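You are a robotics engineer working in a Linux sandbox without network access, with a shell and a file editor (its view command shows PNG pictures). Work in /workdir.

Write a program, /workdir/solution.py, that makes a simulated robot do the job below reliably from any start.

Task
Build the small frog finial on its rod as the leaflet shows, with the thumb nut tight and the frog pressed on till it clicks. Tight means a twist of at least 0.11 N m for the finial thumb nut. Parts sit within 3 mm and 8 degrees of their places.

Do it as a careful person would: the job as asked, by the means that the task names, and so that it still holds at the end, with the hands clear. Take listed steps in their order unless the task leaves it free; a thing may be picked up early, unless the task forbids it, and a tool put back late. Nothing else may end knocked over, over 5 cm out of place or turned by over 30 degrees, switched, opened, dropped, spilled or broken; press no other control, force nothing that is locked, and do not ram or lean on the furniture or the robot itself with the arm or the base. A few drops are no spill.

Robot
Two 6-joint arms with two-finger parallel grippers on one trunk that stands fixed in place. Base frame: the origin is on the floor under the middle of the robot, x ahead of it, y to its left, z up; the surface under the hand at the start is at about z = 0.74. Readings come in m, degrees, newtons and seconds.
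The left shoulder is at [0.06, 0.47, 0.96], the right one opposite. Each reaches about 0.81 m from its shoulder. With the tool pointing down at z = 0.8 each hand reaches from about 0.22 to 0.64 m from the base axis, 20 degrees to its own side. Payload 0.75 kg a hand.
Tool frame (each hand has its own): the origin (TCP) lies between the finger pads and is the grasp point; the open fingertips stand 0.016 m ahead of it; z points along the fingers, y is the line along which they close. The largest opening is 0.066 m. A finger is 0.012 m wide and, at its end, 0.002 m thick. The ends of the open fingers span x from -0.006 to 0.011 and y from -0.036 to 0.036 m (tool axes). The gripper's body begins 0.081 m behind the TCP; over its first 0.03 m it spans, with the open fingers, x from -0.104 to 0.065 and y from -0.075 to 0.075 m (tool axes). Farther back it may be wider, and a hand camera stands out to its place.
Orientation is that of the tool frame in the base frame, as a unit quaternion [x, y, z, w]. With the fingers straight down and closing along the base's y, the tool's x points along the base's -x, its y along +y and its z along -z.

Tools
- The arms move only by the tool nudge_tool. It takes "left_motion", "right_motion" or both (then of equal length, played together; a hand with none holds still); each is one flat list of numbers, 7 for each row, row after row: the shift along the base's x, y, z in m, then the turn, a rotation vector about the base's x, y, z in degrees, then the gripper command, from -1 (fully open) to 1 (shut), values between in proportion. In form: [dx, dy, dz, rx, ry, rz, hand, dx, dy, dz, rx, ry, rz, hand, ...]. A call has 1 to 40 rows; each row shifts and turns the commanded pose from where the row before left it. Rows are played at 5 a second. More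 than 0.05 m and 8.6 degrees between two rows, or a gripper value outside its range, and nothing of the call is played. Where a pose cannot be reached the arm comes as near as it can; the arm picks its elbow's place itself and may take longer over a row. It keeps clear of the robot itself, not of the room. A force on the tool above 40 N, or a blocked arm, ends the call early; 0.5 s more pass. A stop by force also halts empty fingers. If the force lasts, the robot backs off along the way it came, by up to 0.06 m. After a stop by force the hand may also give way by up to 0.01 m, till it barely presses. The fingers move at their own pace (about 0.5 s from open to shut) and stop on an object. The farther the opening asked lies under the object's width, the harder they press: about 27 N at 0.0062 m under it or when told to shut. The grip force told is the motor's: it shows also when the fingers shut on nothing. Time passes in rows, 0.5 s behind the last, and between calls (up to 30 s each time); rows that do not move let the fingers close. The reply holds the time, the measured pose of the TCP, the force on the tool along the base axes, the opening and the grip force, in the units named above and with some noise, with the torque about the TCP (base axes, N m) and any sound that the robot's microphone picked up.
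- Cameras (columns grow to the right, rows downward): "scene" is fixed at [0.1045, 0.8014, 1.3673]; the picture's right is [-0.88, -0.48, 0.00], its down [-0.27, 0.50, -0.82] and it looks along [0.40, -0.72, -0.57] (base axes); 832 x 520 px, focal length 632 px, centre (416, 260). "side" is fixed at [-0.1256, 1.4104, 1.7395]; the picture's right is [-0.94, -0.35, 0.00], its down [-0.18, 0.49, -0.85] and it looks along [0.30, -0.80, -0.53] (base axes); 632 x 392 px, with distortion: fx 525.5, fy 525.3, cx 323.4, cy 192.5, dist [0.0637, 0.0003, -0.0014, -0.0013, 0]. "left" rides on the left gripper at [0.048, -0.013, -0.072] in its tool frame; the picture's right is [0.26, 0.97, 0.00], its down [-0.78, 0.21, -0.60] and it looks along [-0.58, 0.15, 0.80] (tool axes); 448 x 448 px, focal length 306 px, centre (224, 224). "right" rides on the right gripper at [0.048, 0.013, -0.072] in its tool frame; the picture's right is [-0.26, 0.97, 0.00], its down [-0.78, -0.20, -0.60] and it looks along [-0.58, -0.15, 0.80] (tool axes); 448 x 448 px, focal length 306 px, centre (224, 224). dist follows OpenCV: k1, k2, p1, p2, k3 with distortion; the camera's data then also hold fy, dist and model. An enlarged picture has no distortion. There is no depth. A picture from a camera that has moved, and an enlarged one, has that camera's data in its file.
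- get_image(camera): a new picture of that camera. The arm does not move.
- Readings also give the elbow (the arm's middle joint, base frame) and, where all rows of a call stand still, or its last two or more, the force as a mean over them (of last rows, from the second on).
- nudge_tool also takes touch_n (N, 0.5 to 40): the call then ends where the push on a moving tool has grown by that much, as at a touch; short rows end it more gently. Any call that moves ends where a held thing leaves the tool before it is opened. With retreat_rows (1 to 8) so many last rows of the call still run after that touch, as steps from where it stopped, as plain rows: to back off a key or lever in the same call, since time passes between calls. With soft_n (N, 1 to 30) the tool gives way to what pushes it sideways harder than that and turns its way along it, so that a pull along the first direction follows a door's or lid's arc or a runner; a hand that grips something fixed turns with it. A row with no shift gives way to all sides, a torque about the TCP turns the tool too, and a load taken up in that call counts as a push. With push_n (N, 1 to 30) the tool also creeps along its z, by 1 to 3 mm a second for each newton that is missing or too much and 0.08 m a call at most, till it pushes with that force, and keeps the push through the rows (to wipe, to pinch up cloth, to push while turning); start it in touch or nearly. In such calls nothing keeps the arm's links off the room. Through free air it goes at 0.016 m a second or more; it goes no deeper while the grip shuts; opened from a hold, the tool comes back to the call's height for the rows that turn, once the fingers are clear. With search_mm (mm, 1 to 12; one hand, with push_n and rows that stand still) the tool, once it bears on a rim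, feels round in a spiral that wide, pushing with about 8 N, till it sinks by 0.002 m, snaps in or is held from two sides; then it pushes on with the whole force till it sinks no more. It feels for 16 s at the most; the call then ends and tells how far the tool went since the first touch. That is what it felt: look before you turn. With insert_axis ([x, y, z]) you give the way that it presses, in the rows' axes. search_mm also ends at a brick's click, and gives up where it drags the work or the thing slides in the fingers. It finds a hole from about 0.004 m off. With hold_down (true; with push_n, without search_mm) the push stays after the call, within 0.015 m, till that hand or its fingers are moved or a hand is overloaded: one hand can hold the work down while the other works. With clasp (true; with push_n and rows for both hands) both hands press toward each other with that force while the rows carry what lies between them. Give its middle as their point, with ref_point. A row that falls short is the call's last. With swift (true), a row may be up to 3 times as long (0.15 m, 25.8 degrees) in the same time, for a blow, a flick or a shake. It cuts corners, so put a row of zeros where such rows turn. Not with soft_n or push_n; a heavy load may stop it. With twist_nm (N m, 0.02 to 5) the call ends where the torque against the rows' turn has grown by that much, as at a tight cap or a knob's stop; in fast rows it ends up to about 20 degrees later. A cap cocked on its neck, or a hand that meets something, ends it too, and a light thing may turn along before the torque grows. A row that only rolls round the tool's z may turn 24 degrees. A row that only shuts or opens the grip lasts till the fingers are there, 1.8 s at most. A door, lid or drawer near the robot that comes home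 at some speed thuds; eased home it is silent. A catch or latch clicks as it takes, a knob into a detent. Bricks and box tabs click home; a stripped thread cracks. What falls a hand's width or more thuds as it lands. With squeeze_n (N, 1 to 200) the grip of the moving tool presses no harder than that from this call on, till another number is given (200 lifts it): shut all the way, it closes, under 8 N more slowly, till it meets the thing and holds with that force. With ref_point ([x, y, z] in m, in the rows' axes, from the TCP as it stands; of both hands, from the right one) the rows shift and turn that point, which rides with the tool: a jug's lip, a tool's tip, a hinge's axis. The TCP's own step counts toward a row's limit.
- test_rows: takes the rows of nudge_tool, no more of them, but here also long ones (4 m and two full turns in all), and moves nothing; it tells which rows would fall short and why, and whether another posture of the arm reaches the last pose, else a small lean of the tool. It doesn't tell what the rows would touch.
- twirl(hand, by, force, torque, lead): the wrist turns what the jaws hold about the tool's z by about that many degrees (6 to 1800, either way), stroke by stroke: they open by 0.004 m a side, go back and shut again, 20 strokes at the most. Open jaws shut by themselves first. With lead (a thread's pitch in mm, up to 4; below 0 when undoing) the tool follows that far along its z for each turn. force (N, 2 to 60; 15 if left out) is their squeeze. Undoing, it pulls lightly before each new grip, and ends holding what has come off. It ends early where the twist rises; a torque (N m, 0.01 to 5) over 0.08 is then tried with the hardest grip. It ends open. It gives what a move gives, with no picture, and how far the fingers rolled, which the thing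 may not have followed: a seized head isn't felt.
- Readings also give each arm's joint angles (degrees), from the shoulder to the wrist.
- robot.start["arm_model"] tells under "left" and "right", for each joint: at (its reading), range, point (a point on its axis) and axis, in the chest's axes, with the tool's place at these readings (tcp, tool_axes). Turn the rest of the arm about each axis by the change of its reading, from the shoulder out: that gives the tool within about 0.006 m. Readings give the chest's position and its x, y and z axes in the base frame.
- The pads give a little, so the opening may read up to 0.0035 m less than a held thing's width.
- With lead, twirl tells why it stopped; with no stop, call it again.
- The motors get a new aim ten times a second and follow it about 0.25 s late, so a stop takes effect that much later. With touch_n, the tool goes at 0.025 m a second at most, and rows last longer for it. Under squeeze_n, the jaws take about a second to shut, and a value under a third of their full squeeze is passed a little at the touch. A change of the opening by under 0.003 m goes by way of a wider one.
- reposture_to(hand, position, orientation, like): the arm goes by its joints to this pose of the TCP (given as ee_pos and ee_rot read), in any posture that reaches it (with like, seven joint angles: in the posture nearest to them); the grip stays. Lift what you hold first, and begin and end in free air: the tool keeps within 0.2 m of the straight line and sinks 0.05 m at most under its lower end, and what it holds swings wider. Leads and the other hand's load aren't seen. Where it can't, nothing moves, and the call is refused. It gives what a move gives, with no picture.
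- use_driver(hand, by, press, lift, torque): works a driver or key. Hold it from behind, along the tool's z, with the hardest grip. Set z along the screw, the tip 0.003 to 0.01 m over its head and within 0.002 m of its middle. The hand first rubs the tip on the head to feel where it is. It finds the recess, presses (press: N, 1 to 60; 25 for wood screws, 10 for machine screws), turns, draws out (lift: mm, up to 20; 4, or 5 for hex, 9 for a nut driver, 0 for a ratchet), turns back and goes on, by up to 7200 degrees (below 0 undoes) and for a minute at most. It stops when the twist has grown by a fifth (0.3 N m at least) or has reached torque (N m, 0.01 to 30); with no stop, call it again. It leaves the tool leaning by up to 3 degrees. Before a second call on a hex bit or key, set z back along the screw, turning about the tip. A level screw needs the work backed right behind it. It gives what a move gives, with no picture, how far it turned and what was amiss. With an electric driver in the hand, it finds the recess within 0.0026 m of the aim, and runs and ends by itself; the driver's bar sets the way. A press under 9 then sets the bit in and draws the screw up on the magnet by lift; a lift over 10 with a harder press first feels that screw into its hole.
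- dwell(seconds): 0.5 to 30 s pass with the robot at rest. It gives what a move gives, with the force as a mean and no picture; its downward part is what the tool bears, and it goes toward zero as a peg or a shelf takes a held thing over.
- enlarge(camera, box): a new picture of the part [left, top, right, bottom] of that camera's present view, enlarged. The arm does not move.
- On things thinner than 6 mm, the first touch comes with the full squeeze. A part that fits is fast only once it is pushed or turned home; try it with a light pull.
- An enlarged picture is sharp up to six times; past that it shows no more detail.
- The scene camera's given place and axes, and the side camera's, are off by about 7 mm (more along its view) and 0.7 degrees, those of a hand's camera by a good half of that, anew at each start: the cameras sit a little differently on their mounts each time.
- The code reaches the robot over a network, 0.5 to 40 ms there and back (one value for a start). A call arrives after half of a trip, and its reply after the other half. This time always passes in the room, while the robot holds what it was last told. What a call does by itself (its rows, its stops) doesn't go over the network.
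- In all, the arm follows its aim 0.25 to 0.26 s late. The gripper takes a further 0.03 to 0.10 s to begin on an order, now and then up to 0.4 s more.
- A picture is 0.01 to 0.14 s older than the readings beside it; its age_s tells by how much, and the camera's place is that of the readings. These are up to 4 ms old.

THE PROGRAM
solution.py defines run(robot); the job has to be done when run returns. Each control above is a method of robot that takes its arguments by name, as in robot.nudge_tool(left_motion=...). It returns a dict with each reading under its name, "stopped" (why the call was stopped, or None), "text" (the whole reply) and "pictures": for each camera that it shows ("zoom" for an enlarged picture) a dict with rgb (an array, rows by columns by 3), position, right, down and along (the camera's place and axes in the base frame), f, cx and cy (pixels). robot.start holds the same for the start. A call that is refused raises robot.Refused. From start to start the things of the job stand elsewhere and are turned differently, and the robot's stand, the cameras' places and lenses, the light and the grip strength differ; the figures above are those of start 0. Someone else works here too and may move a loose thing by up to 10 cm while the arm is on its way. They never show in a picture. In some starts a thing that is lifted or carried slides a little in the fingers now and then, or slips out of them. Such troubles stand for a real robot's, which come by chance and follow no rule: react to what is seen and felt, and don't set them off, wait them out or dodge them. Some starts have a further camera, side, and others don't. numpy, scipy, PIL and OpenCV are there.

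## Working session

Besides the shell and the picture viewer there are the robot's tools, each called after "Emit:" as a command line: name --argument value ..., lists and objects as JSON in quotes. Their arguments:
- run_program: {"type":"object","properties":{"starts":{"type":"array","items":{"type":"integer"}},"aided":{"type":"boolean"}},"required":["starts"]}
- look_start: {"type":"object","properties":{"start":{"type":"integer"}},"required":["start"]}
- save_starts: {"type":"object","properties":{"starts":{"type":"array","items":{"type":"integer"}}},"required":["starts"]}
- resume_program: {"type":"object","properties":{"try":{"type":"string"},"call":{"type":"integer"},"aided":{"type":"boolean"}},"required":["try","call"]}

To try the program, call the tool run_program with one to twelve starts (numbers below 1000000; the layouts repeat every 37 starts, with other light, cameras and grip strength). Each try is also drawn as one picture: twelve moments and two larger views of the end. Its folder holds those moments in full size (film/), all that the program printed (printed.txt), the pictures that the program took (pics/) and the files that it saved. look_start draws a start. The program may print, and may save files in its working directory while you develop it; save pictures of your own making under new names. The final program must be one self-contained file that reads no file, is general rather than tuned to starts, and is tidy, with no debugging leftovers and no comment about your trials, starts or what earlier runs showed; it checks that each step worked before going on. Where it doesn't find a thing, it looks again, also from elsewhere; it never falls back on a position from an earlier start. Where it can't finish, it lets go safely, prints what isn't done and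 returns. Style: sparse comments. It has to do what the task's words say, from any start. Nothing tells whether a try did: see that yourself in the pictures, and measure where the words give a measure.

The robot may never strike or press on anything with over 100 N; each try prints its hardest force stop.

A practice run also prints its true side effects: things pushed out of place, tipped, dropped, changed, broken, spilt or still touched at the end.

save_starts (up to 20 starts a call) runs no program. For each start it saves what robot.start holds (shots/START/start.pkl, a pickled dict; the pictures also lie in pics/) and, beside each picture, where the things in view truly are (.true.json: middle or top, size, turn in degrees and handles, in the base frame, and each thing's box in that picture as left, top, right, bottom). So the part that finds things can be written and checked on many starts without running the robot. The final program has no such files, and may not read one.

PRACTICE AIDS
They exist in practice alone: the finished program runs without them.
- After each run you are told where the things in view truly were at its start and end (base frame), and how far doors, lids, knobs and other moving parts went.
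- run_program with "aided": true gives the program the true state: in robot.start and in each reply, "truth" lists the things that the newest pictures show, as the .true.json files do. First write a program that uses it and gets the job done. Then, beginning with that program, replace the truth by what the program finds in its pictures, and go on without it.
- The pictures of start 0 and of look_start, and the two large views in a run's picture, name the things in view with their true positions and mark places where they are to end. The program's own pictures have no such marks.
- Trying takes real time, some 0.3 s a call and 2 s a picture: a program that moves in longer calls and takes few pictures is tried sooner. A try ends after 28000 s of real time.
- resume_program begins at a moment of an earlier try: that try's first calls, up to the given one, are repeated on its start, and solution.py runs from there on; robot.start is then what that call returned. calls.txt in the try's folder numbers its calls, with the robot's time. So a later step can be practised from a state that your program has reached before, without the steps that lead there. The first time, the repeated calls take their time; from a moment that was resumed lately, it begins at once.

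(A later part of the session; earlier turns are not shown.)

```bash
cd /workdir; cat src/b_grid.py src/e_fingers.py; cat tmp/t5.py tmp/t7.py tmp/t8.py; cat dev/ld.py dev/kv.py; ls runs tmp | head -100
```

```text
def tint(logs):
    return logs - logs.mean(-1, keepdims=True)


def board_colour(view):
    """Log colour of the board's grey in this picture, or None where too little of it shows."""
    uv = np.mgrid[2:view.size[0]:4, 2:view.size[1]:4].reshape(2, -1).T
    p = view.on_level(uv, BOARD_Z)
    logs = sample(view.logs, uv[np.all(np.abs(p[:, :2]) < BOARD_HALF - 0.02, 1)])
    logs = logs[(logs.mean(1) > np.log(55)) & (np.ptp(logs, axis=1) < 0.55)]
    if len(logs) < 150:
        return None
    t = tint(logs[::len(logs) // 500 + 1])
    crowd = (norm(t[:, None] - t, axis=2) < 0.04).sum(1) * np.where(t[:, 0] - t[:, 2] > 0.2, 0.1, 1)
    return np.median(logs[norm(tint(logs) - t[crowd.argmax()], axis=1) < 0.06], 0)


def ridge_points(view, margin):
    """Points and directions of thin bright lines on an even grey ground."""
    grey = cv2.GaussianBlur(view.logs.mean(2), (0, 0), 1.1)
    gy, gx = np.gradient(grey)
    gxy, gxx = np.gradient(gx)
    gyy = np.gradient(gy, axis=0)
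    bend = (gxx + gyy) / 2 - np.hypot((gxx - gyy) / 2, gxy)
    angle = 0.5 * np.arctan2(-2 * gxy, gyy - gxx)
    nx, ny = np.cos(angle), np.sin(angle)
    shift = (gx * nx + gy * ny) / np.maximum(-bend, 1e-6)
    v, u = np.nonzero((bend < -0.003) & (np.abs(shift) < 0.55))
    n = np.c_[nx[v, u], ny[v, u]]
    uv = np.c_[u, v] + 0.5 + shift[v, u, None] * n
    soft = cv2.GaussianBlur(view.logs, (0, 0), 1.0)
    a, b, a2, b2 = (sample(soft, uv + k * n) for k in (3.5, -3.5, 6, -6))
    side = (a + b) / 2
    rise = sample(soft, uv).mean(1) - side.mean(1)
    uneven = np.max([np.abs(p - q).mean(1) for p, q in ((a, b), (a, a2), (b, b2))], 0)
    good = ((rise > 0.012) & (rise < 0.3) & (uneven < 0.02 + 0.5 * rise) & (side.mean(1) > np.log(45))
            & (norm(tint(side - view.grey), axis=1) < 0.13) & view.inside(uv, 4)
            & np.all(np.abs(view.on_level(uv, BOARD_Z)[:, :2]) < BOARD_HALF + margin, 1))
    return uv[good], n[good] @ [[0, 1], [-1, 0]]


def grid_lines(view, uv, along, T, slack):
    """For each ridge point, the board axis across its line, or -1."""
    p = view.on_level(uv, BOARD_Z, T)
    d = unit(view.on_level(uv + along, BOARD_Z, T) - p)
    near = norm(p - T[:3, 3], axis=1) < 3.6 * (T[2, 3] - BOARD_Z)
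    return np.where(near & (np.abs(d[:, :2]).min(1) < slack), np.abs(d[:, :2]).argmin(1), -1)


def search_grid(view, uv, along, span):
    """The camera pose near view.T under which the ridge points repeat best with the grid's pitch."""
    axis = grid_lines(view, uv, along, view.T, 0.3)
    sets = [view.rays(uv[axis == k]) for k in (0, 1)]
    sets = [s[::len(s) // 300 + 1] for s in sets]
    if min(map(len, sets)) < 15:
        return None
    steps = np.radians(np.arange(-span, span + 0.1, 1.5))
    turns = np.array([turn(w) for w in itertools.product(steps, repeat=3)]).astype(np.float32)
    heights = (view.T[2, 3] - BOARD_Z + np.arange(-3, 3.1, 0.75) * (0.002 + span / 1500)).astype(np.float32)
    waves = []
    for k, rays in enumerate(sets):
        rays = rays.T.astype(np.float32)
        slope = turns[:, k] @ rays / np.maximum(-turns[:, 2] @ rays, 0.05)
        phase = slope[:, None] * (heights[:, None] * np.float32(2 * np.pi / CELL))
        waves.append(np.cos(phase).mean(2) + 1j * np.sin(phase).mean(2))
    i, j = np.unravel_index(np.argmax(np.abs(waves[0]) + np.abs(waves[1])), waves[0].shape)
    T = pose(view.T[:3, 3], turns[i] @ view.T[:3, :3])
    T[2, 3] = BOARD_Z + heights[j]
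    for k in (0, 1):
        T[k, 3] += wrap(GRID_PHASE[k] - np.angle(waves[k][i, j]) * CELL / (2 * np.pi) - T[k, 3], CELL)
    return T


def fit_grid(view, span):
    """The camera's pose over the board's printed grid, with its 6 x 6 information; None if unclear."""
    uv, along = ridge_points(view, 0.15 if span > 3 else 0.0)
    T = search_grid(view, uv, along, span) if len(uv) > 60 else None
    if T is None:
        return None
    prior = np.diag(1 / np.r_[[0.01] * 3, [0.05] * 3] ** 2)
    for scale in (5, 4, 3, 2, 1.5, 1, 0.7, 0.6, 0.5, 0.5):
        axis = grid_lines(view, uv, along, T, 0.25)
        q, k = uv[axis >= 0], axis[axis >= 0]
        row = np.arange(len(q))

        def across(points, camera):
            return view.on_level(points, BOARD_Z, camera)[row, k] - GRID_PHASE[k]

        x = across(q, T)
        pixel = np.hypot(across(q + [1, 0], T) - x, across(q + [0, 1], T) - x)
        r = wrap(x, CELL) / pixel
        J = np.array([(across(q, moved(T, e)) - x) / 1e-5 / pixel for e in np.eye(6) * 1e-5]).T
        w = np.clip(1 - (r / (2.5 * scale)) ** 2, 0, 1) ** 2
        info = J.T @ (J * w[:, None])
        T = moved(T, -np.linalg.solve(info + prior, J.T @ (w * r)))
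    lines = [np.unique(np.round(x[(w > 0.5) & (k == a)] / CELL), return_counts=True)[1] for a in (0, 1)]
    counts = [int((n >= 15).sum()) for n in lines]
    view.grid = counts, round(float(w.sum())), round(float(w.mean()), 2)
    if min(counts) < 2 or sum(counts) < 5 or w.mean() < 0.55:
        return None
    return T, info


TIP = np.array([0.0032, 0.0, 0.0146])


def finger_corners(gap, side, back):
    """Section of a finger, so far behind its tip: inner near, inner far, outer far, outer near corner."""
    near, far = 0.005 + 0.186 * back, -0.005 - 0.361 * back
    inner, outer = gap / 2 - 0.0002 + 0.1 * back, gap / 2 + 0.0016 + 0.466 * back
    return TIP + [[x, side * y, -back] for x, y in ((near, inner), (far, inner), (far, outer), (near, outer))]


def calibrate_fingers(arm, views):
    """Place the hand's camera against its open fingers, which stay dark while the ground behind them changes."""
    view = views[0]
    image = cv2.GaussianBlur(np.mean([v.rgb.mean(2) for v in views], 0), (0, 0), 0.6)
    starts, ends, middles = [], [], []
    for side in (1, -1):
        tip, back = finger_corners(view.gap, side, 0), finger_corners(view.gap, side, 0.03)
        for a, b, n in ((tip[0], tip[1], 12), (tip[1], back[1], 24), (tip[3], back[3], 24)):
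            t = np.linspace(0.1, 0.9, n)[:, None]
            starts += [a + t * (b - a)]
            ends += [a + (t + 0.01) * (b - a)]
            middles += [np.tile((tip.mean(0) + back.mean(0)) / 2, (n, 1))]
    starts, ends, middles = map(np.vstack, (starts, ends, middles))
    first = pose(arm.mount[:3, 3], turn(arm.errors[15:]) @ arm.mount[:3, :3])
    uv = view.project(starts, first)
    normal = unit(view.project(ends, first) - uv) @ [[0, 1], [-1, 0]]
    normal *= np.sign(((uv - view.project(middles, first)) * normal).sum(1))[:, None]
    shifts = np.mgrid[-11:12, -11:12, -11:12].reshape(3, -1).T * 0.001
    uv = view.project(starts[::3] - shifts[:, None], first)
    contrast = np.log(sample(image, uv + 3 * normal[::3]) + 8) - np.log(sample(image, uv - 3 * normal[::3]) + 8)
    x = np.r_[shifts[np.minimum(contrast, 0.7).mean(1).argmax()], 0, 0, 0]
    for reach in (5, 3, 2):
        uv, steps = view.project(starts, moved(first, x)), np.arange(-reach, reach + 0.01, 0.1)
        at = uv[:, None] + steps[:, None] * normal[:, None]
        slope = sample(image, at + 0.7 * normal[:, None]) - sample(image, at - 0.7 * normal[:, None])
        edge = uv + steps[slope.argmax(1), None] * normal
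        fit = least_squares(lambda x: np.r_[((view.project(starts, moved(first, x)) - edge) * normal).sum(1), x[3:] / 0.005],
                            x, loss="soft_l1", f_scale=0.3, x_scale=[0.001] * 3 + [0.01] * 3)
        x = fit.x
    if np.percentile(np.abs(fit.fun), 80) > 0.8:
        raise Trouble(f"the {arm.name} hand's fingers were not made out in its pictures")
    arm.eye = moved(first, x)
    return x, np.percentile(np.abs(fit.fun), 80)
def run(robot):
  J=bootjob(robot)
  try:
    J.see_foot(min(J.arms,key=lambda a:norm(a.shoulder()-J.places[FOOT][:3,3])))
    for P in ORDER[:7]:
        for k in range(3):
            c,a,tilt,h=J.plan(P,J.places[P]); print('==',P.name,a.name,np.degrees(tilt),c)
            held=J.pick(P,a,tilt,h)
            if held is not None: break
            a.set_gap(OPEN); a.look(); J.places[P]=tplace(J,P)
        del J.places[P]
        axes,held=J.thread(P,a,tilt,held)
        low=J.lowest(P,tilt)+.001
        if P is NUT: low=BOARD_Z+.158
        for z in [z for z in (ROD_TOP-.01,ROD_TOP-.022,ROD_TOP-.04,ROD_TOP-.065) if z>low+.004]+[low]:
            a.glide(J.over_rod(held,axes,z),.03,free=False); say(a,f'down {(a.tool()@held-J.on_rod(z))[:3,3]*1e3}')
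        if P is NUT: break
        a.set_gap(opening(P)); say(a,'let go'); shot(J,.76,.96)
        J.built.append(P); a.glide(J.over_rod(held,axes,ROD_TOP+.02),.08); a.grip=-1
        v=J.see_foot(a); T,s=fit_shape(P,J.on_rod(SEAT[P]),[v],[.0005,.0005,.005,0,0,0],[0,0,.01]); note('seated',v,P,T,s,difference(T,J.on_rod(SEAT[P]))*1e3)
    for z in (.155,.152,.149):
        a.glide(J.over_rod(held,axes,BOARD_Z+z),.02,free=False); say(a,f'down {(a.tool()@held-J.on_rod(BOARD_Z))[:3,3]*1e3}')
    J.in_hand(NUT,a,held,a.look())
    pickle.dump((J.places[FOOT],held,axes,a.name,{n:(b.errors,b.doubt,b.eye,b.lag,b.origin,b.command,b.mount) for n,b in J.rig.arms.items()}),open('state.pkl','wb'))
    for i in range(4):
        J.rig.call('twirl',hand=a.name,by=720,force=10,torque=.15,lead=1.25); say(a,'twirl'); shot(J,.88,.96)
        v=a.look(); T,s=fit_shape(NUT,J.on_rod(SEAT[NUT]+.004),[v],[.001,.001,.005,0,0,0],[0,0,.008]); note('nut',v,NUT,T,s,difference(T,J.on_rod(SEAT[NUT]))*1e3)
    a.command=a.reading(); a.set_gap(OPEN); a.glide(raised(a.tool(),.08))
  finally: dump()
def nutz(J,a):
    v=a.look(); T,s=fit_shape(NUT,J.on_rod(SEAT[NUT]+.004),[v],[.001,.001,.005,0,0,0],[0,0,.006]); note('nut',v,NUT,T,s,difference(T,J.on_rod(SEAT[NUT]))*1e3)
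    t=J.rig.truth['finial thumb nut']; f=J.rig.truth['weighted finial foot']; print('   truth',t['centre'],t['yaw'],f['centre'],f['yaw']); return T[2,3]-SEAT[NUT]
def roll(a,deg,step=20,rest=1,**o):
    n=int(np.ceil(abs(deg)/step)); C=a.command
    return a.play([C@pose([0,0,0],about(2,np.radians(deg*(k+1)/n))) for k in range(n)],rest,**o)
def tq(a): return float(np.dot(a.value('wrist_torque'),a.reading()[:3,2]))
def run(robot):
  J,X=restore(robot,CK); a=J.rig.arms[X['arm']]
  try:
    cmd(a,[0,0,.008]); say(a,'relief'); print(np.degrees(a.q()))
    a.set_gap(.04); say(a,'open'); nutz(J,a)
    axes=tool_axes(a.heading(J.on_rod(0)[:3,3]),0,-1.0)
    G=pose(J.on_rod(SEAT[NUT]+.003)[:3,3]-axes@[0,0,TIP[2]],axes)
    a.glide(raised(G,.015),.05); print(a.settle(G,across=.0006,along=.001)*1e3); say(a,'placed'); print(np.degrees(a.q()))
    for k in range(20):
        a.set_gap(0,squeeze_n=15); out=[tq(a)]; g=a.value('finger_gap')
        for j in range(4):
            r=roll(a,30,15,2,twist_nm=.15); out.append(tq(a))
            if r['stopped']: break
        say(a,f'stroke {k} {np.array(out)} {g}')
        if r['stopped']: break
        a.set_gap(.036); roll(a,-120,20,1); nutz(J,a)
    ckpt(J,'snug',arm=a.name)
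    a.set_gap(.036); nutz(J,a); shot(J,.88,.96)
  finally: dump()
def roll(a,deg,step=20,rest=1,**o):
    n=int(np.ceil(abs(deg)/step)); C=a.command
    return a.play([C@pose([0,0,0],about(2,np.radians(deg*(k+1)/n))) for k in range(n)],rest,**o)
def tq(a): return float(np.dot(a.value('wrist_torque'),a.reading()[:3,2]))
def tru(J,a):
    [J.rig.truth.update({t['name']:t}) for t in a.rig.robot.get_image(camera=a.name)['truth']]; t=J.rig.truth['finial thumb nut']; f=J.rig.truth['weighted finial foot']; return t['centre'],t['yaw'],f['yaw'],f['tilt'],J.rig.truth['neck collar']['yaw']
def run(robot):
  J,X=restore(robot,CK); a=J.rig.arms[X['arm']]; a.grip=1-2*.036/.066
  try:
    a.resume()
    v=a.look(); T,s=fit_shape(NUT,J.on_rod(SEAT[NUT]),[v],[.004,.004,.0005,0,0,0],[.005,.005,0]); note('nut',v,NUT,T,s,difference(T,J.on_rod(SEAT[NUT]))*1e3)
    axes=tool_axes(a.heading(J.on_rod(0)[:3,3]),0,-1.0)
    G=pose(np.r_[T[:2,3],SEAT[NUT]+.0045]-axes@[0,0,TIP[2]],axes)
    a.glide(raised(G,.02),.05); a.glide(raised(G,.008),.05);a.glide(G,.03); print(difference(a.tool(),G)*1e3); say(a,'placed')
    a.set_gap(0,squeeze_n=200); cmd(a,[0,0,-.003]); say(a,'shut'); print(tru(J,a))
    for k in range(30):
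        roll(a,5,5,0); x=[l for l in a.rig.state['text'].split('\n') if not l.startswith(('left_','right_','chest','time','left joints','right joints'))]
        out=[tq(a)]
        for j in range(3): a.play([],1); out.append(tq(a))
        print(k,'q5',np.degrees(a.q()[5]).round(1),a.tool()[:3,3]*1e3,'tq',np.array(out),a.value('wrist_force'),a.value('finger_gap'),x,*tru(J,a))
        if k in (5,):
            for j in range(4): roll(a,-3,5,0); print('   back',round(tq(a),3),*tru(J,a))
  finally: dump()
import glob, json, pickle, sys, numpy as np
from PIL import Image
sys.path.insert(0,'/workdir/dev')
from mont import mont
for _f in sorted(glob.glob('/workdir/src/*.py')): exec(compile(open(_f).read(),_f,'exec'))
np.set_printoptions(suppress=True,linewidth=170,precision=2)
def loadpic(p):
    d=json.load(open(p[:-4]+'.json')); d['rgb']=np.array(Image.open(p).convert('RGB')); return d
def start(s): return pickle.load(open(f'/workdir/shots/{s}/start.pkl','rb'))
def truth(s):
    th={}
    for f in glob.glob(f'/workdir/shots/{s}/pics/*.true.json'):
        for t in json.load(open(f))['things']: th[t['name']]=t
    return th
class Dummy: pass
def unkeep(path):
    out=[]
    for d in pickle.load(open(path,'rb')):
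        v=View(dict(rgb=d['rgb'],f=d['f'],cx=d['c'][0],cy=d['c'][1],position=d['T'][:3,3],right=d['T'][:3,0],down=d['T'][:3,1],along=d['T'][:3,2]))
        for k in d:
            if k not in('rgb','f','c','T','arm'): setattr(v,k,d[k])
        v.arm=Dummy(); v.arm.name=d['arm']; v.arm.eye=d['eye']; v.arm.mount=d['mount']; v.arm.side=SIDE[d['arm']]; out.append(v)
    return out
def u8(v): return np.ascontiguousarray(v.rgb.astype(np.uint8))
def draw(v,items,crop=None,size=448,pad=1.3):
    """items: list of (shape,T)"""
    uvs=[v.project(apply(T,contour(s,T,v)[0])) for s,T in items]
    allp=np.vstack(uvs+[v.project([items[0][1][:3,3]])])
    if crop is None:
        c=(allp.min(0)+allp.max(0))/2; h=max(np.ptp(allp,axis=0).max()/2*pad,12)
    else: c,h=crop
    k=size/(2*h); M=np.array([[k,0,(-(c[0]-h)+.5)*k-.5],[0,k,(-(c[1]-h)+.5)*k-.5]])
    im=cv2.warpAffine(u8(v),M,(size,size),flags=cv2.INTER_CUBIC)
    for uv,col in zip(uvs,[(255,0,0),(0,255,255),(255,0,255),(255,255,0)]*5):
        for p in (uv-(c-h))*k-.5: cv2.circle(im,tuple(int(round(x*16)) for x in p),16,col,-1,cv2.LINE_AA,4)
    return im
exec(open('dev/ld.py').read())
# usage: kv.py run idx...   (c suffix = crop)
K=unkeep(glob.glob(f'runs/{sys.argv[1]}*/keep.pkl')[0]); PN={p.name:p for p in ORDER+[FOOT]}; ims=[]
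for a in sys.argv[2:]:
    v=K[int(a.rstrip('c'))]
    if hasattr(v,'P'): ims.append(draw(v,[(PN[v.part],v.P)],None if a.endswith('c') else (np.array([224,224]),224)))
    else: ims.append(u8(v))
mont(ims,'tmp/a.png',min(4,len(ims)),400,labels=sys.argv[2:])
runs:
002_start0
003_start0
004_start8
005_start15
006_start8
007_start15
008_start10
009_start3
010_start3
011_start2
012_start2
013_start0
013_start1
013_start10
013_start11
013_start2
013_start3
013_start4
013_start5
013_start6
013_start7
013_start8
013_start9
014_start2
015_start2
016_start2
017_start2
018_start2
019_start2
020_start2
021_start2
022_start2
023_start11
023_start2
023_start5
024_start2
024_start5
025_start2
026_start2

tmp:
a.png
b.png
cal.pkl
cal.py
cal2.py
ck.py
ck015.pkl
col.py
fc.pkl
fh.pkl
fing.py
fm.pkl
frog1.py
frog2.py
frog3.py
frog4.py
g.py
k.py
lg.py
ov.py
ov2.py
pl.py
prof.py
rid.py
sc0.png
sc12.png
sc16.png
sc4.png
sc8.png
t1.py
t2.py
t3.py
t4.py
t5.py
t6.py
t7.py
t8.py
t9.py
v.py
```

View /workdir/start0/pics/000_scene.png

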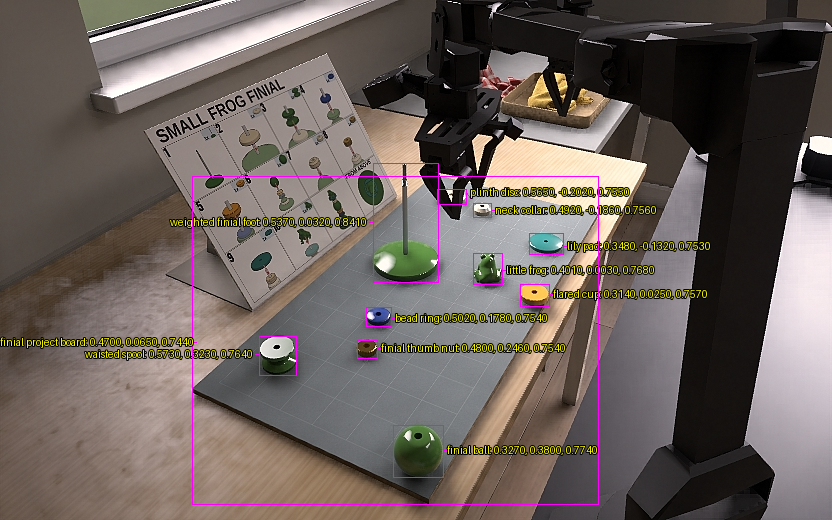

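```bash
cd /workdir; grep -i -E "thud|sound|heard|click" runs/015_start2/printed.txt | cut -c1-260 | head; for r in 016 017 018 019 020; do echo == $r; grep -c . runs/${r}_start2/printed.txt; done; grep -l "q5" runs/*/printed.txt; grep -h -E "q5|back|shut" runs/018_start2/printed.txt | cut -c1-230 | head -40; grep -E "seated|let go" runs/015_start2/printed.txt | cut -c1-250
```

```text
== 016
67
== 017
34
== 018
59
== 019
46
== 020
39
runs/018_start2/printed.txt
runs/019_start2/printed.txt
runs/020_start2/printed.txt
shut t 604.4 tcp [-104.47  -55.54  913.92] lag [1.41 2.34 6.38] F [-0.69, -0.68, 0.94] M [0.05, -0.12, -0.02] gap 0.0261 33.1 None []
0 q5 -64.33 lag [ 0.27  0.28  0.73 -0.88 -0.25  2.01] tq -0.1 0.0261 [] [0.411, -0.088, 0.906] 82.0 [0.411, -0.088, 0.841] 176.0 0
1 q5 -62.38 lag [ 0.28  0.39  0.53 -0.89 -0.01  2.06] tq -0.107 0.0261 [] [0.411, -0.088, 0.906] 80.0 [0.411, -0.088, 0.841] 176.0 0
2 q5 -60.4 lag [ 0.28  0.32  0.66 -0.87 -0.14  2.08] tq -0.097 0.0261 [] [0.411, -0.088, 0.906] 78.0 [0.411, -0.088, 0.841] 176.0 0
3 q5 -58.36 lag [ 0.29  0.34  0.63 -0.86 -0.08  2.04] tq -0.123 0.0261 [] [0.411, -0.088, 0.906] 76.0 [0.411, -0.088, 0.841] 176.0 0
4 q5 -56.23 lag [ 0.29  0.37  0.56 -0.85 -0.01  1.91] tq -0.12 0.026 [] [0.411, -0.088, 0.906] 74.0 [0.411, -0.088, 0.841] 176.0 0
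5 q5 -54.27 lag [ 0.29  0.3   0.69 -0.84 -0.14  1.95] tq -0.111 0.026 [] [0.411, -0.088, 0.906] 72.0 [0.411, -0.088, 0.841] 176.0 0
6 q5 -52.33 lag [ 0.3   0.33  0.63 -0.83 -0.07  2.01] tq -0.103 0.026 [] [0.411, -0.088, 0.906] 72.0 [0.411, -0.088, 0.841] 176.0 0
7 q5 -50.38 lag [ 0.3   0.3   0.72 -0.82 -0.19  2.06] tq -0.132 0.026 [] [0.411, -0.088, 0.906] 71.0 [0.411, -0.088, 0.841] 176.0 0
8 q5 -48.43 lag [ 0.29  0.46  0.41 -0.82  0.11  2.12] tq -0.145 0.0255 [] [0.411, -0.088, 0.906] 70.0 [0.411, -0.088, 0.841] 176.0 0
9 q5 -46.42 lag [ 0.26  0.41  0.51 -0.69 -0.01  2.11] tq -0.094 0.0254 [] [0.411, -0.088, 0.906] 70.0 [0.411, -0.088, 0.841] 176.0 0
10 q5 -43.76 lag [ 0.21  0.4   0.57 -0.56 -0.12  1.44] tq -0.06 0.0253 [] [0.411, -0.088, 0.906] 70.0 [0.411, -0.088, 0.841] 176.0 0
11 q5 -42.15 lag [ 0.23  0.39  0.59 -0.56 -0.1   1.83] tq -0.126 0.0256 [] [0.411, -0.088, 0.906] 69.0 [0.411, -0.088, 0.841] 176.0 0
12 q5 -40.04 lag [ 0.22  0.42  0.53 -0.55 -0.03  1.72] tq -0.132 0.0255 [] [0.411, -0.088, 0.906] 69.0 [0.411, -0.088, 0.841] 176.0 0
13 q5 -38.03 lag [ 0.18  0.43  0.53 -0.42 -0.02  1.71] tq -0.121 0.0255 [] [0.411, -0.088, 0.906] 67.0 [0.411, -0.088, 0.841] 176.0 0
14 q5 -36.23 lag [ 0.23  0.48  0.44 -0.53  0.07  1.92] tq -0.191 0.0255 [] [0.411, -0.088, 0.906] 66.0 [0.411, -0.088, 0.841] 176.0 0
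15 q5 -33.92 lag [ 0.1   0.52  0.39 -0.17  0.09  1.6 ] tq -0.154 0.0255 [] [0.411, -0.088, 0.906] 64.0 [0.411, -0.088, 0.841] 176.0 0
16 q5 -32.03 lag [ 0.14  0.54  0.35 -0.28  0.15  1.72] tq -0.172 0.0255 [] [0.411, -0.088, 0.906] 63.0 [0.411, -0.088, 0.841] 176.0 0
17 q5 -30.01 lag [ 0.1   0.55  0.33 -0.15  0.17  1.69] tq -0.162 0.0255 [] [0.411, -0.088, 0.906] 61.0 [0.411, -0.088, 0.841] 176.0 0
18 q5 -28.05 lag [ 0.1   0.56  0.32 -0.14  0.21  1.73] tq -0.165 0.0255 [] [0.411, -0.088, 0.906] 59.0 [0.411, -0.088, 0.841] 176.0 0
19 q5 -25.85 lag [ 0.06  0.51  0.4  -0.03  0.07  1.53] tq -0.145 0.0255 [] [0.411, -0.088, 0.906] 57.0 [0.411, -0.088, 0.841] 176.0 0
20 q5 -23.81 lag [0.01 0.51 0.4  0.09 0.08 1.49] tq -0.112 0.0255 [] [0.411, -0.088, 0.906] 55.0 [0.411, -0.088, 0.841] 176.0 0
21 q5 -21.84 lag [0.02 0.52 0.39 0.1  0.11 1.52] tq -0.154 0.0255 [] [0.411, -0.088, 0.906] 53.0 [0.411, -0.088, 0.841] 176.0 0
22 q5 -19.78 lag [ 0.02  0.45  0.49  0.08 -0.01  1.46] tq -0.125 0.0255 [] [0.411, -0.088, 0.906] 51.0 [0.411, -0.088, 0.841] 176.0 0
23 q5 -17.86 lag [ 0.08  0.37  0.67  0.09 -0.08  1.54] tq -0.147 0.0255 [] [0.411, -0.088, 0.906] 49.0 [0.411, -0.088, 0.841] 176.0 0
24 q5 -15.43 lag [-0.03  0.33  0.75  0.41 -0.29  1.11] tq -0.161 0.0255 [] [0.411, -0.088, 0.906] 47.0 [0.411, -0.088, 0.841] 176.0 0
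25 q5 -13.85 lag [-0.02  0.32  0.74  0.42 -0.26  1.53] tq -0.129 0.0255 [] [0.411, -0.088, 0.906] 46.0 [0.411, -0.088, 0.841] 175.0 0
26 q5 -11.83 lag [ 0.04  0.26  0.84  0.28 -0.35  1.51] tq -0.148 0.0255 [] [0.411, -0.088, 0.906] 44.0 [0.411, -0.088, 0.841] 175.0 0
27 q5 -9.9 lag [-0.02  0.34  0.71  0.43 -0.2   1.58] tq -0.14 0.0255 [] [0.411, -0.088, 0.906] 42.0 [0.411, -0.088, 0.841] 175.0 0
28 q5 -7.96 lag [-0.01  0.36  0.68  0.44 -0.17  1.64] tq -0.169 0.0255 [] [0.411, -0.088, 0.906] 40.0 [0.411, -0.088, 0.841] 175.0 0
29 q5 -5.8 lag [-0.01  0.37  0.65  0.44 -0.13  1.49] tq -0.15 0.0255 [] [0.411, -0.088, 0.906] 38.0 [0.411, -0.088, 0.841] 175.0 0
30 q5 -3.71 lag [-0.04  0.27  0.82  0.52 -0.32  1.39] tq -0.161 0.0256 [] [0.411, -0.088, 0.906] 36.0 [0.411, -0.088, 0.841] 175.0 0
31 q5 -1.62 lag [-0.1   0.33  0.7   0.68 -0.19  1.3 ] tq -0.18 0.0256 [] [0.411, -0.088, 0.906] 34.0 [0.411, -0.088, 0.841] 175.0 0
32 q5 0.26 lag [-0.08  0.26  0.83  0.64 -0.34  1.43] tq -0.17 0.0256 [] [0.411, -0.088, 0.906] 32.0 [0.411, -0.088, 0.841] 175.0 0
33 q5 2.41 lag [-0.13  0.38  0.6   0.64 -0.21  1.28] tq -0.199 0.0256 [] [0.411, -0.088, 0.906] 30.0 [0.411, -0.088, 0.841] 175.0 0
34 q5 4.93 lag [-0.23  0.09  1.12  0.92 -0.92  0.75] tq -0.19 0.0256 [] [0.41, -0.089, 0.906] 28.0 [0.41, -0.089, 0.841] 175.0 0
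35 q5 6.5 lag [-0.29  0.14  1.04  1.07 -0.83  1.18] tq -0.19 0.0256 [] [0.41, -0.089, 0.906] 27.0 [0.41, -0.089, 0.841] 175.0 0
36 q5 8.63 lag [-0.33  0.1   1.09  1.17 -0.88  1.06] tq -0.16 0.0256 [] [0.41, -0.089, 0.906] 25.0 [0.41, -0.089, 0.841] 174.0 0
37 q5 10.54 lag [-0.33  0.14  1.02  1.17 -0.84  1.14] tq -0.181 0.0256 [] [0.41, -0.089, 0.906] 23.0 [0.41, -0.089, 0.841] 174.0 0
38 q5 12.8 lag [-0.38  0.16  0.97  1.33 -0.77  0.89] tq -0.19 0.0256 [] [0.41, -0.089, 0.906] 21.0 [0.41, -0.089, 0.841] 174.0 0
let go t 93.2 tcp [-104.87  -56.97  862.68] lag [-0.31 -0.22  4.87] F [0.68, 1.11, 1.02] M [-0.09, 0.08, 0.03] gap 0.0661 0.1 None []
seated [19 fix [-0.3  0.2  0.1]] 0.7848 [-0.14 -0.12 -0.17  0.   -0.    0.  ]
let go t 145.6 tcp [-109.54  -52.1   847.75] lag [-1.13  0.5   4.33] F [0.78, -1.55, 1.79] M [0.02, 0.01, 0.02] gap 0.0621 0.0 None []
seated [26 fix [ 0.4 -0.3  0.1]] 0.7821 [-0.05 -0.53  0.17  0.   -0.    0.  ]
let go t 191.7 tcp [-106.38  -57.57  858.4 ] lag [-2.8   2.18  2.56] F [-0.24, -0.49, 1.62] M [0.11, 0.05, 0.03] gap 0.0524 0.0 None []
seated [33 fix [ 0.1 -0.8 -0. ]] 0.7721 [-0.12 -0.05 -1.24 -0.    0.   -0.  ]
let go t 253.3 tcp [-102.84  -54.81  864.85] lag [-1.11 -0.    4.17] F [-0.78, -1.16, 1.36] M [-0.05, 0.0, -0.03] gap 0.0595 0.0 None []
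seated [41 fix [-0.   0.3  0.5]] 0.7711 [ 0.04 -0.01  0.47 -0.   -0.    0.  ]
let go t 298.9 tcp [-108.84  -59.09  878.4 ] lag [-0.88 -0.67  7.8 ] F [1.2, 1.61, -0.09] M [-0.02, 0.03, -0.04] gap 0.0663 0.1 None []
seated [48 fix [-0.2  0.4 -0.1]] 0.7549 [-0.18  0.29 -1.02 -0.   -0.    0.  ]
let go t 345.2 tcp [-105.57  -56.64  903.61] lag [-0.06 -2.32  5.08] F [1.1, 1.03, 1.46] M [-0.03, 0.05, 0.01] gap 0.0494 0.0 None []
seated [56 fix [-0.1  0.2  0.4]] 0.7503 [-0.19 -0.15 -0.77  0.   -0.   -0.  ]
```

```bash
cd /workdir; grep -h -E "q5|back|shut" runs/020_start2/printed.txt | cut -c1-220 | head -40; echo; grep -h -E "stroke|nut" runs/016_start2/printed.txt | cut -c1-200 | tail -12
```

```text
shut t 584.8 tcp [-103.87  -56.28  913.86] lag [-0.84 -0.31  0.75] F [-0.14, 0.96, 14.67] M [-0.35, 0.42, -0.03] gap 0.0258 33.4 None []
0 q5 -55.6 [-103.68  -56.57  914.06] tq [-0.19 -0.11 -0.05 -0.09] [-2.6, -1.4, 11.5] 0.0253 [] [0.411, -0.088, 0.906] 82.0 177.0 0 138.0
1 q5 -50.6 [-103.68  -56.75  914.09] tq [-0.3  -0.2  -0.14 -0.11] [-0.4, -1.4, 10.6] 0.0252 [] [0.412, -0.087, 0.906] 79.0 176.0 0 137.0
2 q5 -45.6 [-103.77  -56.81  913.91] tq [-0.42 -0.25 -0.16 -0.11] [-2.6, -3.3, 10.5] 0.0252 [] [0.412, -0.087, 0.906] 76.0 176.0 0 134.0
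3 q5 -40.7 [-103.85  -56.86  913.91] tq [-0.39 -0.21 -0.17 -0.1 ] [-2.5, -3.7, 9.5] 0.0252 [] [0.412, -0.087, 0.906] 72.0 176.0 0 132.0
4 q5 -36.1 [-103.84  -56.73  913.89] tq [-0.4  -0.23 -0.15 -0.1 ] [-0.3, -1.1, 14.1] 0.0253 [] [0.412, -0.087, 0.906] 68.0 176.0 0 129.0
5 q5 -30.9 [-104.01  -56.78  914.  ] tq [-0.34 -0.24 -0.18 -0.12] [-3.5, -4.7, 11.0] 0.0253 [] [0.412, -0.087, 0.906] 64.0 176.0 0 126.0
   back 0.11 [0.412, -0.087, 0.906] 64.0 176.0 0 126.0
   back 0.136 [0.412, -0.087, 0.906] 65.0 176.0 0 126.0
   back 0.171 [0.412, -0.087, 0.906] 68.0 176.0 0 126.0
   back 0.176 [0.412, -0.087, 0.906] 71.0 176.0 0 127.0
6 q5 -37.6 [-103.73  -56.48  914.07] tq [-0.28 -0.13 -0.1  -0.1 ] [-3.3, -3.4, 7.9] 0.0248 [] [0.412, -0.087, 0.906] 68.0 176.0 0 126.0
7 q5 -32.8 [-103.8   -56.34  914.07] tq [-0.32 -0.17 -0.15 -0.07] [-2.4, -3.4, 10.1] 0.0248 [] [0.412, -0.087, 0.906] 63.0 176.0 0 125.0
8 q5 -27.4 [-104.05  -56.37  914.09] tq [-0.38 -0.23 -0.16 -0.1 ] [0.6, -1.4, 12.8] 0.0253 [] [0.412, -0.087, 0.906] 60.0 176.0 0 123.0
9 q5 -22.9 [-104.18  -56.52  914.09] tq [-0.42 -0.24 -0.19 -0.12] [-3.2, -4.0, 9.7] 0.0254 [] [0.412, -0.086, 0.906] 57.0 176.0 0 121.0
10 q5 -18.1 [-104.31  -56.68  914.3 ] tq [-0.43 -0.3  -0.2  -0.16] [-1.4, -1.5, 14.0] 0.0253 [] [0.412, -0.086, 0.906] 54.0 175.0 0 119.0
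11 q5 -12.7 [-105.02  -56.7   914.1 ] tq [-0.36 -0.21 -0.13 -0.1 ] [-3.1, -5.0, 11.4] 0.0255 [] [0.412, -0.086, 0.906] 52.0 175.0 0 117.0
12 q5 -7.9 [-105.14  -56.35  914.07] tq [-0.24 -0.14 -0.13 -0.09] [-4.3, -6.2, 9.2] 0.0255 [] [0.412, -0.086, 0.906] 47.0 175.0 0 116.0
13 q5 -2.7 [-105.23  -55.88  914.07] tq [-0.3  -0.14 -0.08 -0.05] [-5.2, -6.4, 7.9] 0.0257 [] [0.412, -0.086, 0.906] 42.0 175.0 0 115.0
14 q5 2.5 [-105.28  -55.09  914.3 ] tq [-0.25 -0.14 -0.09 -0.05] [-2.6, -2.1, 14.8] 0.0256 [] [0.412, -0.086, 0.906] 37.0 175.0 0 115.0
15 q5 7.3 [-105.36  -54.74  914.28] tq [-0.34 -0.13 -0.1  -0.09] [-2.6, -2.7, 12.9] 0.0256 [] [0.412, -0.085, 0.906] 32.0 175.0 0 114.0
16 q5 12.3 [-105.51  -54.38  914.27] tq [-0.27 -0.18 -0.09 -0.12] [-5.0, -5.5, 7.0] 0.0256 [] [0.412, -0.085, 0.906] 27.0 175.0 0 113.0
17 q5 17.4 [-105.44  -53.93  913.98] tq [-0.31 -0.2  -0.12 -0.14] [-6.0, -6.1, 7.0] 0.0256 [] [0.412, -0.085, 0.906] 22.0 175.0 0 111.0
18 q5 22.2 [-105.57  -53.4   913.97] tq [-0.34 -0.17 -0.09 -0.13] [-7.8, -7.0, 7.3] 0.0256 [] [0.412, -0.085, 0.906] 19.0 175.0 0 110.0
19 q5 27.2 [-105.97  -53.26  913.97] tq [-0.26 -0.14 -0.11 -0.13] [-7.0, -5.9, 7.7] 0.0253 [] [0.412, -0.085, 0.906] 15.0 174.0 0 109.0
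20 q5 32.4 [-106.46  -52.63  913.77] tq [-0.34 -0.18 -0.15 -0.11] [-2.8, -2.9, 12.2] 0.025 [] [0.412, -0.085, 0.906] 13.0 174.0 0 108.0
21 q5 37.5 [-106.45  -52.1   913.66] tq [-0.39 -0.21 -0.13 -0.13] [-2.5, -0.4, 14.9] 0.025 [] [0.412, -0.084, 0.906] 8.0 174.0 0 106.0
22 q5 42.4 [-106.44  -51.39  913.94] tq [-0.37 -0.21 -0.11 -0.12] [-4.5, -2.3, 8.3] 0.025 [] [0.412, -0.084, 0.906] 4.0 174.0 0 105.0
23 q5 46.9 [-106.22  -51.    913.94] tq [-0.36 -0.2  -0.13 -0.13] [-2.3, -1.2, 10.3] 0.025 [] [0.412, -0.084, 0.906] -1.0 174.0 0 104.0
24 q5 52.1 [-106.18  -50.7   913.93] tq [-0.41 -0.2  -0.14 -0.13] [-1.6, 1.2, 10.9] 0.025 [] [0.412, -0.084, 0.906] -6.0 174.0 0 102.0
25 q5 57.1 [-105.94  -50.32  913.82] tq [-0.39 -0.27 -0.18 -0.2 ] [-1.5, 1.7, 12.6] 0.025 [] [0.412, -0.084, 0.906] -10.0 174.0 0 101.0
26 q5 62.4 [-106.58  -49.67  913.83] tq [-0.13 -0.11 -0.11 -0.1 ] [-3.5, -1.4, 9.3] 0.0251 [] [0.412, -0.084, 0.906] -12.0 174.0 0 100.0
27 q5 67.0 [-107.14  -49.02  913.82] tq [-0.21 -0.13 -0.11 -0.13] [-3.5, -1.8, 7.3] 0.0247 [] [0.413, -0.084, 0.906] -13.0 174.0 0 100.0
28 q5 72.3 [-107.47  -48.09  913.72] tq [-0.08 -0.1  -0.13 -0.09] [-4.4, -0.2, 7.1] 0.0244 [] [0.413, -0.084, 0.906] -13.0 173.0 0 100.0
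29 q5 77.2 [-107.21  -47.66  913.72] tq [-0.41 -0.22 -0.16 -0.13] [-0.7, 4.5, 9.0] 0.0243 [] [0.413, -0.085, 0.906] -17.0 173.0 0 98.0

stroke 13 [ 0.    0.01 -0.01 -0.03 -0.01] 0.0259 t 530.5 tcp [-103.47  -55.01  916.52] lag [-2.42 -0.73 -0.48] F [-0.69, 0.34, 5.27] M [0.09, 0.06, 0.01] gap 0.0259 12.5 None []
nut [14 fix [-0.3 -0.1 -0.1]] 0.2369 [ 0.36  0.11  1.71 -0.    0.    0.  ]
stroke 14 [ 0.03 -0.02 -0.06 -0.01 -0.02] 0.0256 t 540.5 tcp [-103.9   -54.41  917.1 ] lag [-2.92 -0.33  0.12] F [0.88, 2.13, 7.71] M [-0.08, 0.17, 0.02] gap 0.0257 13.3 None []
nut [15 fix [ 0.  -0.2  0. ]] 0.2632 [ 0.52  0.26  3.67 -0.    0.    0.  ]
stroke 15 [-0.02  0.01 -0.03 -0.06 -0.04] 0.0257 t 550.5 tcp [-104.2   -54.33  916.36] lag [-3.02 -0.33 -0.58] F [0.45, 1.5, 5.9] M [0.07, 0.06, 0.04] gap 0.0257 12.9 None []
nut [16 fix [-0.4  0.2 -0.4]] 0.2372 [ 0.29 -0.2   1.5  -0.    0.    0.  ]
stroke 16 [-0.02 -0.02 -0.02 -0.04  0.01] 0.0256 t 560.6 tcp [-104.6   -54.28  915.61] lag [-3.62 -0.23 -1.18] F [-0.35, 2.06, 1.67] M [-0.07, 0.19, 0.0] gap 0.0256 12.5 None []
nut [17 fix [-0.4 -0.4 -0.1]] 0.2477 [ 0.56  0.51 -0.51 -0.    0.   -0.  ]
stroke 17 [-0.   -0.07 -0.03 -0.06 -0.09] 0.0256 t 570.8 tcp [-104.16  -54.13  915.97] lag [-3.12 -0.33 -0.88] F [1.05, 1.89, 1.73] M [-0.02, 0.12, 0.09] gap 0.0256 12.2 None []
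nut [18 fix [0.4 0.  0.4]] 0.2941 [ 0.43 -0.61  3.38 -0.    0.   -0.  ]
stroke 18 [-0.01  0.09] 0.0257 t 576.6 tcp [-104.28  -60.53  914.84] lag [0. 0. 0.] F [-2.4, -4.0, 0.9] M [0.08, -0.06, -0.09] gap 0.0253 12.0 stopped in row 3 (right hand): the torque grew by the amo
nut [19 fix [-0.   0.1  0.1]] 0.2323 [ 0.04 -0.27  4.79  0.    0.   -0.  ]
```

```bash
cd /workdir; cut -c1-200 runs/019_start2/printed.txt | head -46; cut -c1-200 runs/017_start2/printed.txt | head -36
```

```text
nut [0 fix [ 0.2 -0.1  0.1]] 0.5425 [ 1.49  0.93  0.11  0.   -0.   -0.  ]
[ 0.33 -1.32 -0.82]
placed t 588.5 tcp [-103.55  -57.86  919.79] lag [ -1.5    0.46 -10.97] F [-2.0, -0.1, -2.2] M [0.08, -0.03, 0.0] gap 0.0364 0.1 None []
shut t 589.6 tcp [-103.48  -57.78  920.04] lag [ -1.4    0.56 -10.67] F [0.29, 0.83, -1.83] M [-0.05, -0.03, -0.03] gap 0.0255 32.9 None []
([0.411, -0.088, 0.906], 83.0, [0.411, -0.088, 0.841], 177.0, 0)
0 q5 -111.56 lag [ 0.61 -2.52  2.37 -1.9  -2.62  2.55] tq -0.086 0.0253 [] [0.411, -0.088, 0.906] 81.0 [0.411, -0.088, 0.841] 177.0 0
1 q5 -105.59 lag [ 0.61 -2.38  2.11 -1.9  -2.27  2.58] tq -0.134 0.0253 [] [0.411, -0.088, 0.906] 76.0 [0.411, -0.088, 0.841] 176.0 0
2 q5 -99.73 lag [ 0.6  -2.31  1.99 -1.83 -2.1   2.72] tq -0.104 0.0253 [] [0.411, -0.088, 0.906] 70.0 [0.411, -0.088, 0.841] 176.0 0
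3 q5 -93.66 lag [ 0.58 -2.25  1.88 -1.76 -1.92  2.65] tq -0.154 0.0253 [] [0.411, -0.088, 0.906] 65.0 [0.411, -0.088, 0.841] 176.0 0
4 q5 -87.83 lag [ 0.54 -2.22  1.86 -1.63 -1.92  2.81] tq -0.229 0.0254 [] [0.411, -0.088, 0.906] 60.0 [0.411, -0.088, 0.841] 176.0 0
5 q5 -82.05 lag [ 0.49 -2.13  1.62 -1.44 -1.63  3.04] tq -0.284 0.0254 [] [0.411, -0.088, 0.906] 56.0 [0.411, -0.088, 0.841] 176.0 0
6 q5 -75.91 lag [ 0.43 -2.04  1.47 -1.24 -1.44  2.9 ] tq -0.272 0.0254 [] [0.411, -0.087, 0.906] 52.0 [0.411, -0.087, 0.841] 176.0 0
7 q5 -69.33 lag [ 0.4  -1.91  1.27 -1.13 -1.26  2.32] tq -0.221 0.0254 [] [0.411, -0.087, 0.906] 49.0 [0.411, -0.087, 0.841] 174.0 0
8 q5 -62.98 lag [ 0.42 -1.58  0.77 -1.05 -0.78  1.97] tq -0.073 0.0254 [] [0.411, -0.086, 0.906] 48.0 [0.411, -0.086, 0.841] 174.0 0
9 q5 -56.95 lag [ 0.27 -1.51  0.65 -0.79 -0.87  1.94] tq -0.11 0.0254 [] [0.41, -0.085, 0.906] 47.0 [0.41, -0.085, 0.841] 173.0 0
10 q5 -50.56 lag [ 0.11 -1.52  0.65 -0.9  -0.79  1.55] tq -0.083 0.0249 [] [0.409, -0.083, 0.906] 44.0 [0.409, -0.083, 0.841] 170.0 0
11 q5 -45.05 lag [-0.05 -1.39  0.38 -0.91 -0.46  2.04] tq -0.119 0.0249 [] [0.409, -0.081, 0.906] 41.0 [0.409, -0.081, 0.841] 167.0 0
12 q5 -38.66 lag [-0.09 -1.28  0.19 -0.78 -0.42  1.65] tq -0.052 0.0245 [] [0.409, -0.08, 0.906] 40.0 [0.409, -0.08, 0.841] 167.0 0
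13 q5 -32.1 lag [-0.32 -1.3   0.24 -0.41 -0.4   1.09] tq -0.022 0.0237 [] [0.409, -0.079, 0.906] 38.0 [0.409, -0.079, 0.841] 165.0 0
14 q5 -26.56 lag [-0.31 -1.22  0.18 -0.41 -0.37  1.55] tq -0.062 0.023 [] [0.41, -0.079, 0.907] 38.0 [0.41, -0.079, 0.842] 165.0 1
15 q5 -20.02 lag [-0.4  -1.15  0.12 -0.3  -0.44  1.01] tq 0.007 0.022 [] [0.411, -0.078, 0.907] 37.0 [0.41, -0.078, 0.842] 164.0 1
16 q5 -14.38 lag [-0.48 -1.09  0.04  0.16 -0.48  1.36] tq -0.09 0.0216 [] [0.412, -0.079, 0.907] 32.0 [0.412, -0.079, 0.842] 159.0 1
17 q5 -8.1 lag [-0.66 -1.14  0.06 -0.15 -0.28  1.09] tq -0.001 0.0216 [] [0.412, -0.077, 0.907] 26.0 [0.411, -0.076, 0.842] 153.0 0
18 q5 -1.61 lag [-0.61 -1.17  0.12  0.47 -0.34  0.6 ] tq 0.045 0.0216 [] [0.415, -0.079, 0.907] 20.0 [0.415, -0.079, 0.842] 147.0 1
      play r 5 1.6 [0. 0. 0.] [0. 0. 0.] q [47.7 32.9 67.9  0.  77.2  4.5] cmd [47.7 32.9 67.9  0.  77.2  4.5] ['stopped in row 5 (right hand): the held thing left the tool; the commanded pose is now 
19 q5 4.49 lag [0. 0. 0. 0. 0. 0.] tq 0.009 0.0 ['stopped in row 5 (right hand): the held thing left the tool; the commanded pose is now the measured one'] [0.42, -0.076, 0.908] 16.0 [0.418, -0.078, 0
20 q5 10.36 lag [-0.1  -0.08  0.1   0.2  -0.34  0.13] tq 0.031 0.0 [] [0.42, -0.077, 0.908] 16.0 [0.418, -0.079, 0.843] 143.0 2
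21 q5 16.53 lag [-0.23 -0.04  0.01  0.46 -0.26 -0.04] tq -0.029 0.0 [] [0.42, -0.077, 0.908] 16.0 [0.418, -0.079, 0.843] 143.0 2
22 q5 22.5 lag [-0.36  0.04 -0.13  0.62 -0.14 -0.01] tq -0.037 0.0 [] [0.42, -0.077, 0.908] 16.0 [0.418, -0.079, 0.843] 143.0 2
23 q5 28.53 lag [-0.42 -0.   -0.05  0.72 -0.2  -0.05] tq -0.008 0.0 [] [0.42, -0.077, 0.908] 15.0 [0.418, -0.078, 0.843] 142.0 2
24 q5 34.55 lag [-0.42 -0.08  0.11  0.66 -0.5  -0.06] tq 0.001 0.0 [] [0.42, -0.078, 0.908] 15.0 [0.418, -0.079, 0.843] 142.0 2
25 q5 40.65 lag [-0.52 -0.09  0.12  0.75 -0.53 -0.16] tq -0.027 0.0 [] [0.42, -0.078, 0.908] 15.0 [0.418, -0.079, 0.843] 142.0 2
26 q5 46.7 lag [-0.5  -0.07  0.14  0.66 -0.6  -0.21] tq -0.008 0.0 [] [0.42, -0.078, 0.908] 15.0 [0.418, -0.079, 0.843] 142.0 2
27 q5 52.85 lag [-0.66 -0.07  0.2   0.88 -1.04 -0.36] tq 0.042 0.0 [] [0.418, -0.079, 0.907] 15.0 [0.417, -0.08, 0.842] 143.0 1
28 q5 58.3 lag [-0.71 -0.15  0.42  0.86 -1.13  0.19] tq -0.029 0.0 [] [0.418, -0.079, 0.907] 15.0 [0.417, -0.08, 0.842] 142.0 1
29 q5 65.01 lag [-0.5  -0.09  0.83  1.51 -1.69 -0.53] tq 0.018 0.0 [] [0.416, -0.079, 0.907] 15.0 [0.416, -0.079, 0.842] 142.0 0
30 q5 71.1 lag [-0.51 -0.22  1.38  1.69 -1.71 -0.61] tq -0.021 0.0 [] [0.416, -0.08, 0.906] 15.0 [0.416, -0.08, 0.841] 142.0 0
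31 q5 77.22 lag [-0.56 -0.16  1.24  1.56 -1.57 -0.73] tq -0.016 0.0 [] [0.416, -0.08, 0.906] 15.0 [0.416, -0.08, 0.841] 142.0 0
32 q5 82.84 lag [-0.59 -0.38  1.62  1.47 -2.01 -0.35] tq -0.052 0.0 [] [0.416, -0.08, 0.906] 15.0 [0.416, -0.08, 0.841] 142.0 0
33 q5 89.05 lag [-0.72 -0.6   2.01  1.63 -2.47 -0.56] tq -0.017 0.0 [] [0.416, -0.08, 0.906] 15.0 [0.416, -0.08, 0.841] 142.0 0
34 q5 95.26 lag [-0.77 -0.68  2.17  1.53 -2.57 -0.77] tq -0.008 0.0 [] [0.416, -0.08, 0.906] 15.0 [0.416, -0.08, 0.841] 142.0 0
35 q5 101.12 lag [-0.8  -0.77  2.28  1.75 -2.86 -0.63] tq -0.001 0.0 [] [0.416, -0.08, 0.906] 15.0 [0.416, -0.08, 0.841] 142.0 0
36 q5 107.04 lag [-0.73 -0.75  2.23  1.4  -2.77 -0.55] tq -0.026 0.0 [] [0.416, -0.08, 0.906] 15.0 [0.416, -0.08, 0.841] 142.0 0
37 q5 113.04 lag [-0.75 -1.16  2.95  1.26 -3.52 -0.55] tq -0.032 0.0 [] [0.416, -0.08, 0.906] 15.0 [0.416, -0.08, 0.841] 142.0 0
38 q5 119.0 lag [-0.91 -1.16  3.01  1.38 -3.52 -0.52] tq 0.022 0.0 [] [0.416, -0.08, 0.906] 15.0 [0.416, -0.08, 0.841] 142.0 0
39 q5 124.65 lag [-0.86 -1.36  3.39  1.18 -4.02 -0.16] tq -0.007 0.0 [] [0.416, -0.08, 0.906] 15.0 [0.416, -0.08, 0.841] 142.0 0
nut [0 fix [ 0.1 -0.2  0.1]] 0.5344 [ 1.53  0.95  0.13  0.   -0.    0.  ]
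[-1.02  1.12  0.94]
placed t 584.9 tcp [-104.86  -55.41  918.54] lag [1.12 0.69 8.83] F [-0.7, -1.5, 0.8] M [0.06, -0.08, 0.03] gap 0.0364 0.0 None []
free 3 1.15 -0.011
free 3 1.51 -0.004
free 3 1.28 -0.005
free -3 0.46 0.006
free -3 0.69 -0.01
free -3 1.14 -0.004
free -3 1.16 -0.001
free 3 1.23 -0.033
free 3 1.42 0.016
free 3 1.52 -0.025
free -3 0.77 -0.015
free -3 0.95 -0.017
free -3 0.8 0.016
free -3 0.96 0.028
shut t 604.5 tcp [-105.23  -53.61  915.56] lag [0.62 2.59 5.83] F [0.63, 0.66, 1.91] M [0.0, 0.17, -0.02] gap 0.0259 33.0 None []
([0.411, -0.088, 0.906], 83.0, [0.411, -0.088, 0.841], 177.0, 0)
Traceback (most recent call last):
  File "solution.py", line 1093, in run
    roll(a,2,20,3); x=[l for l in a.rig.state['text'].split('\n') if not l.startswith(('left_','right_','chest','time','left joints','right joints'))]
    ~~~~^^^^^^^^^^
  File "solution.py", line 1077, in roll
    return a.play([C@pose([0,0,0],about(2,np.radians(deg*(k+1)/n))) for k in range(n)],rest,**o)
           ~~~~~~^^^^^^^^^^^^^^^^^^^^^^^^^^^^^^^^^^^^^^^^^^^^^^^^^^^^^^^^^^^^^^^^^^^^^^^^^^^^^^^
  File "solution.py", line 1047, in play2
    t=self.rig.state['time']; poses=list(poses); r=_play(self,poses,rest,**o)
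      ~~~~~~~~~~~~~~^^^^^^^^
KeyError: 'time'
```

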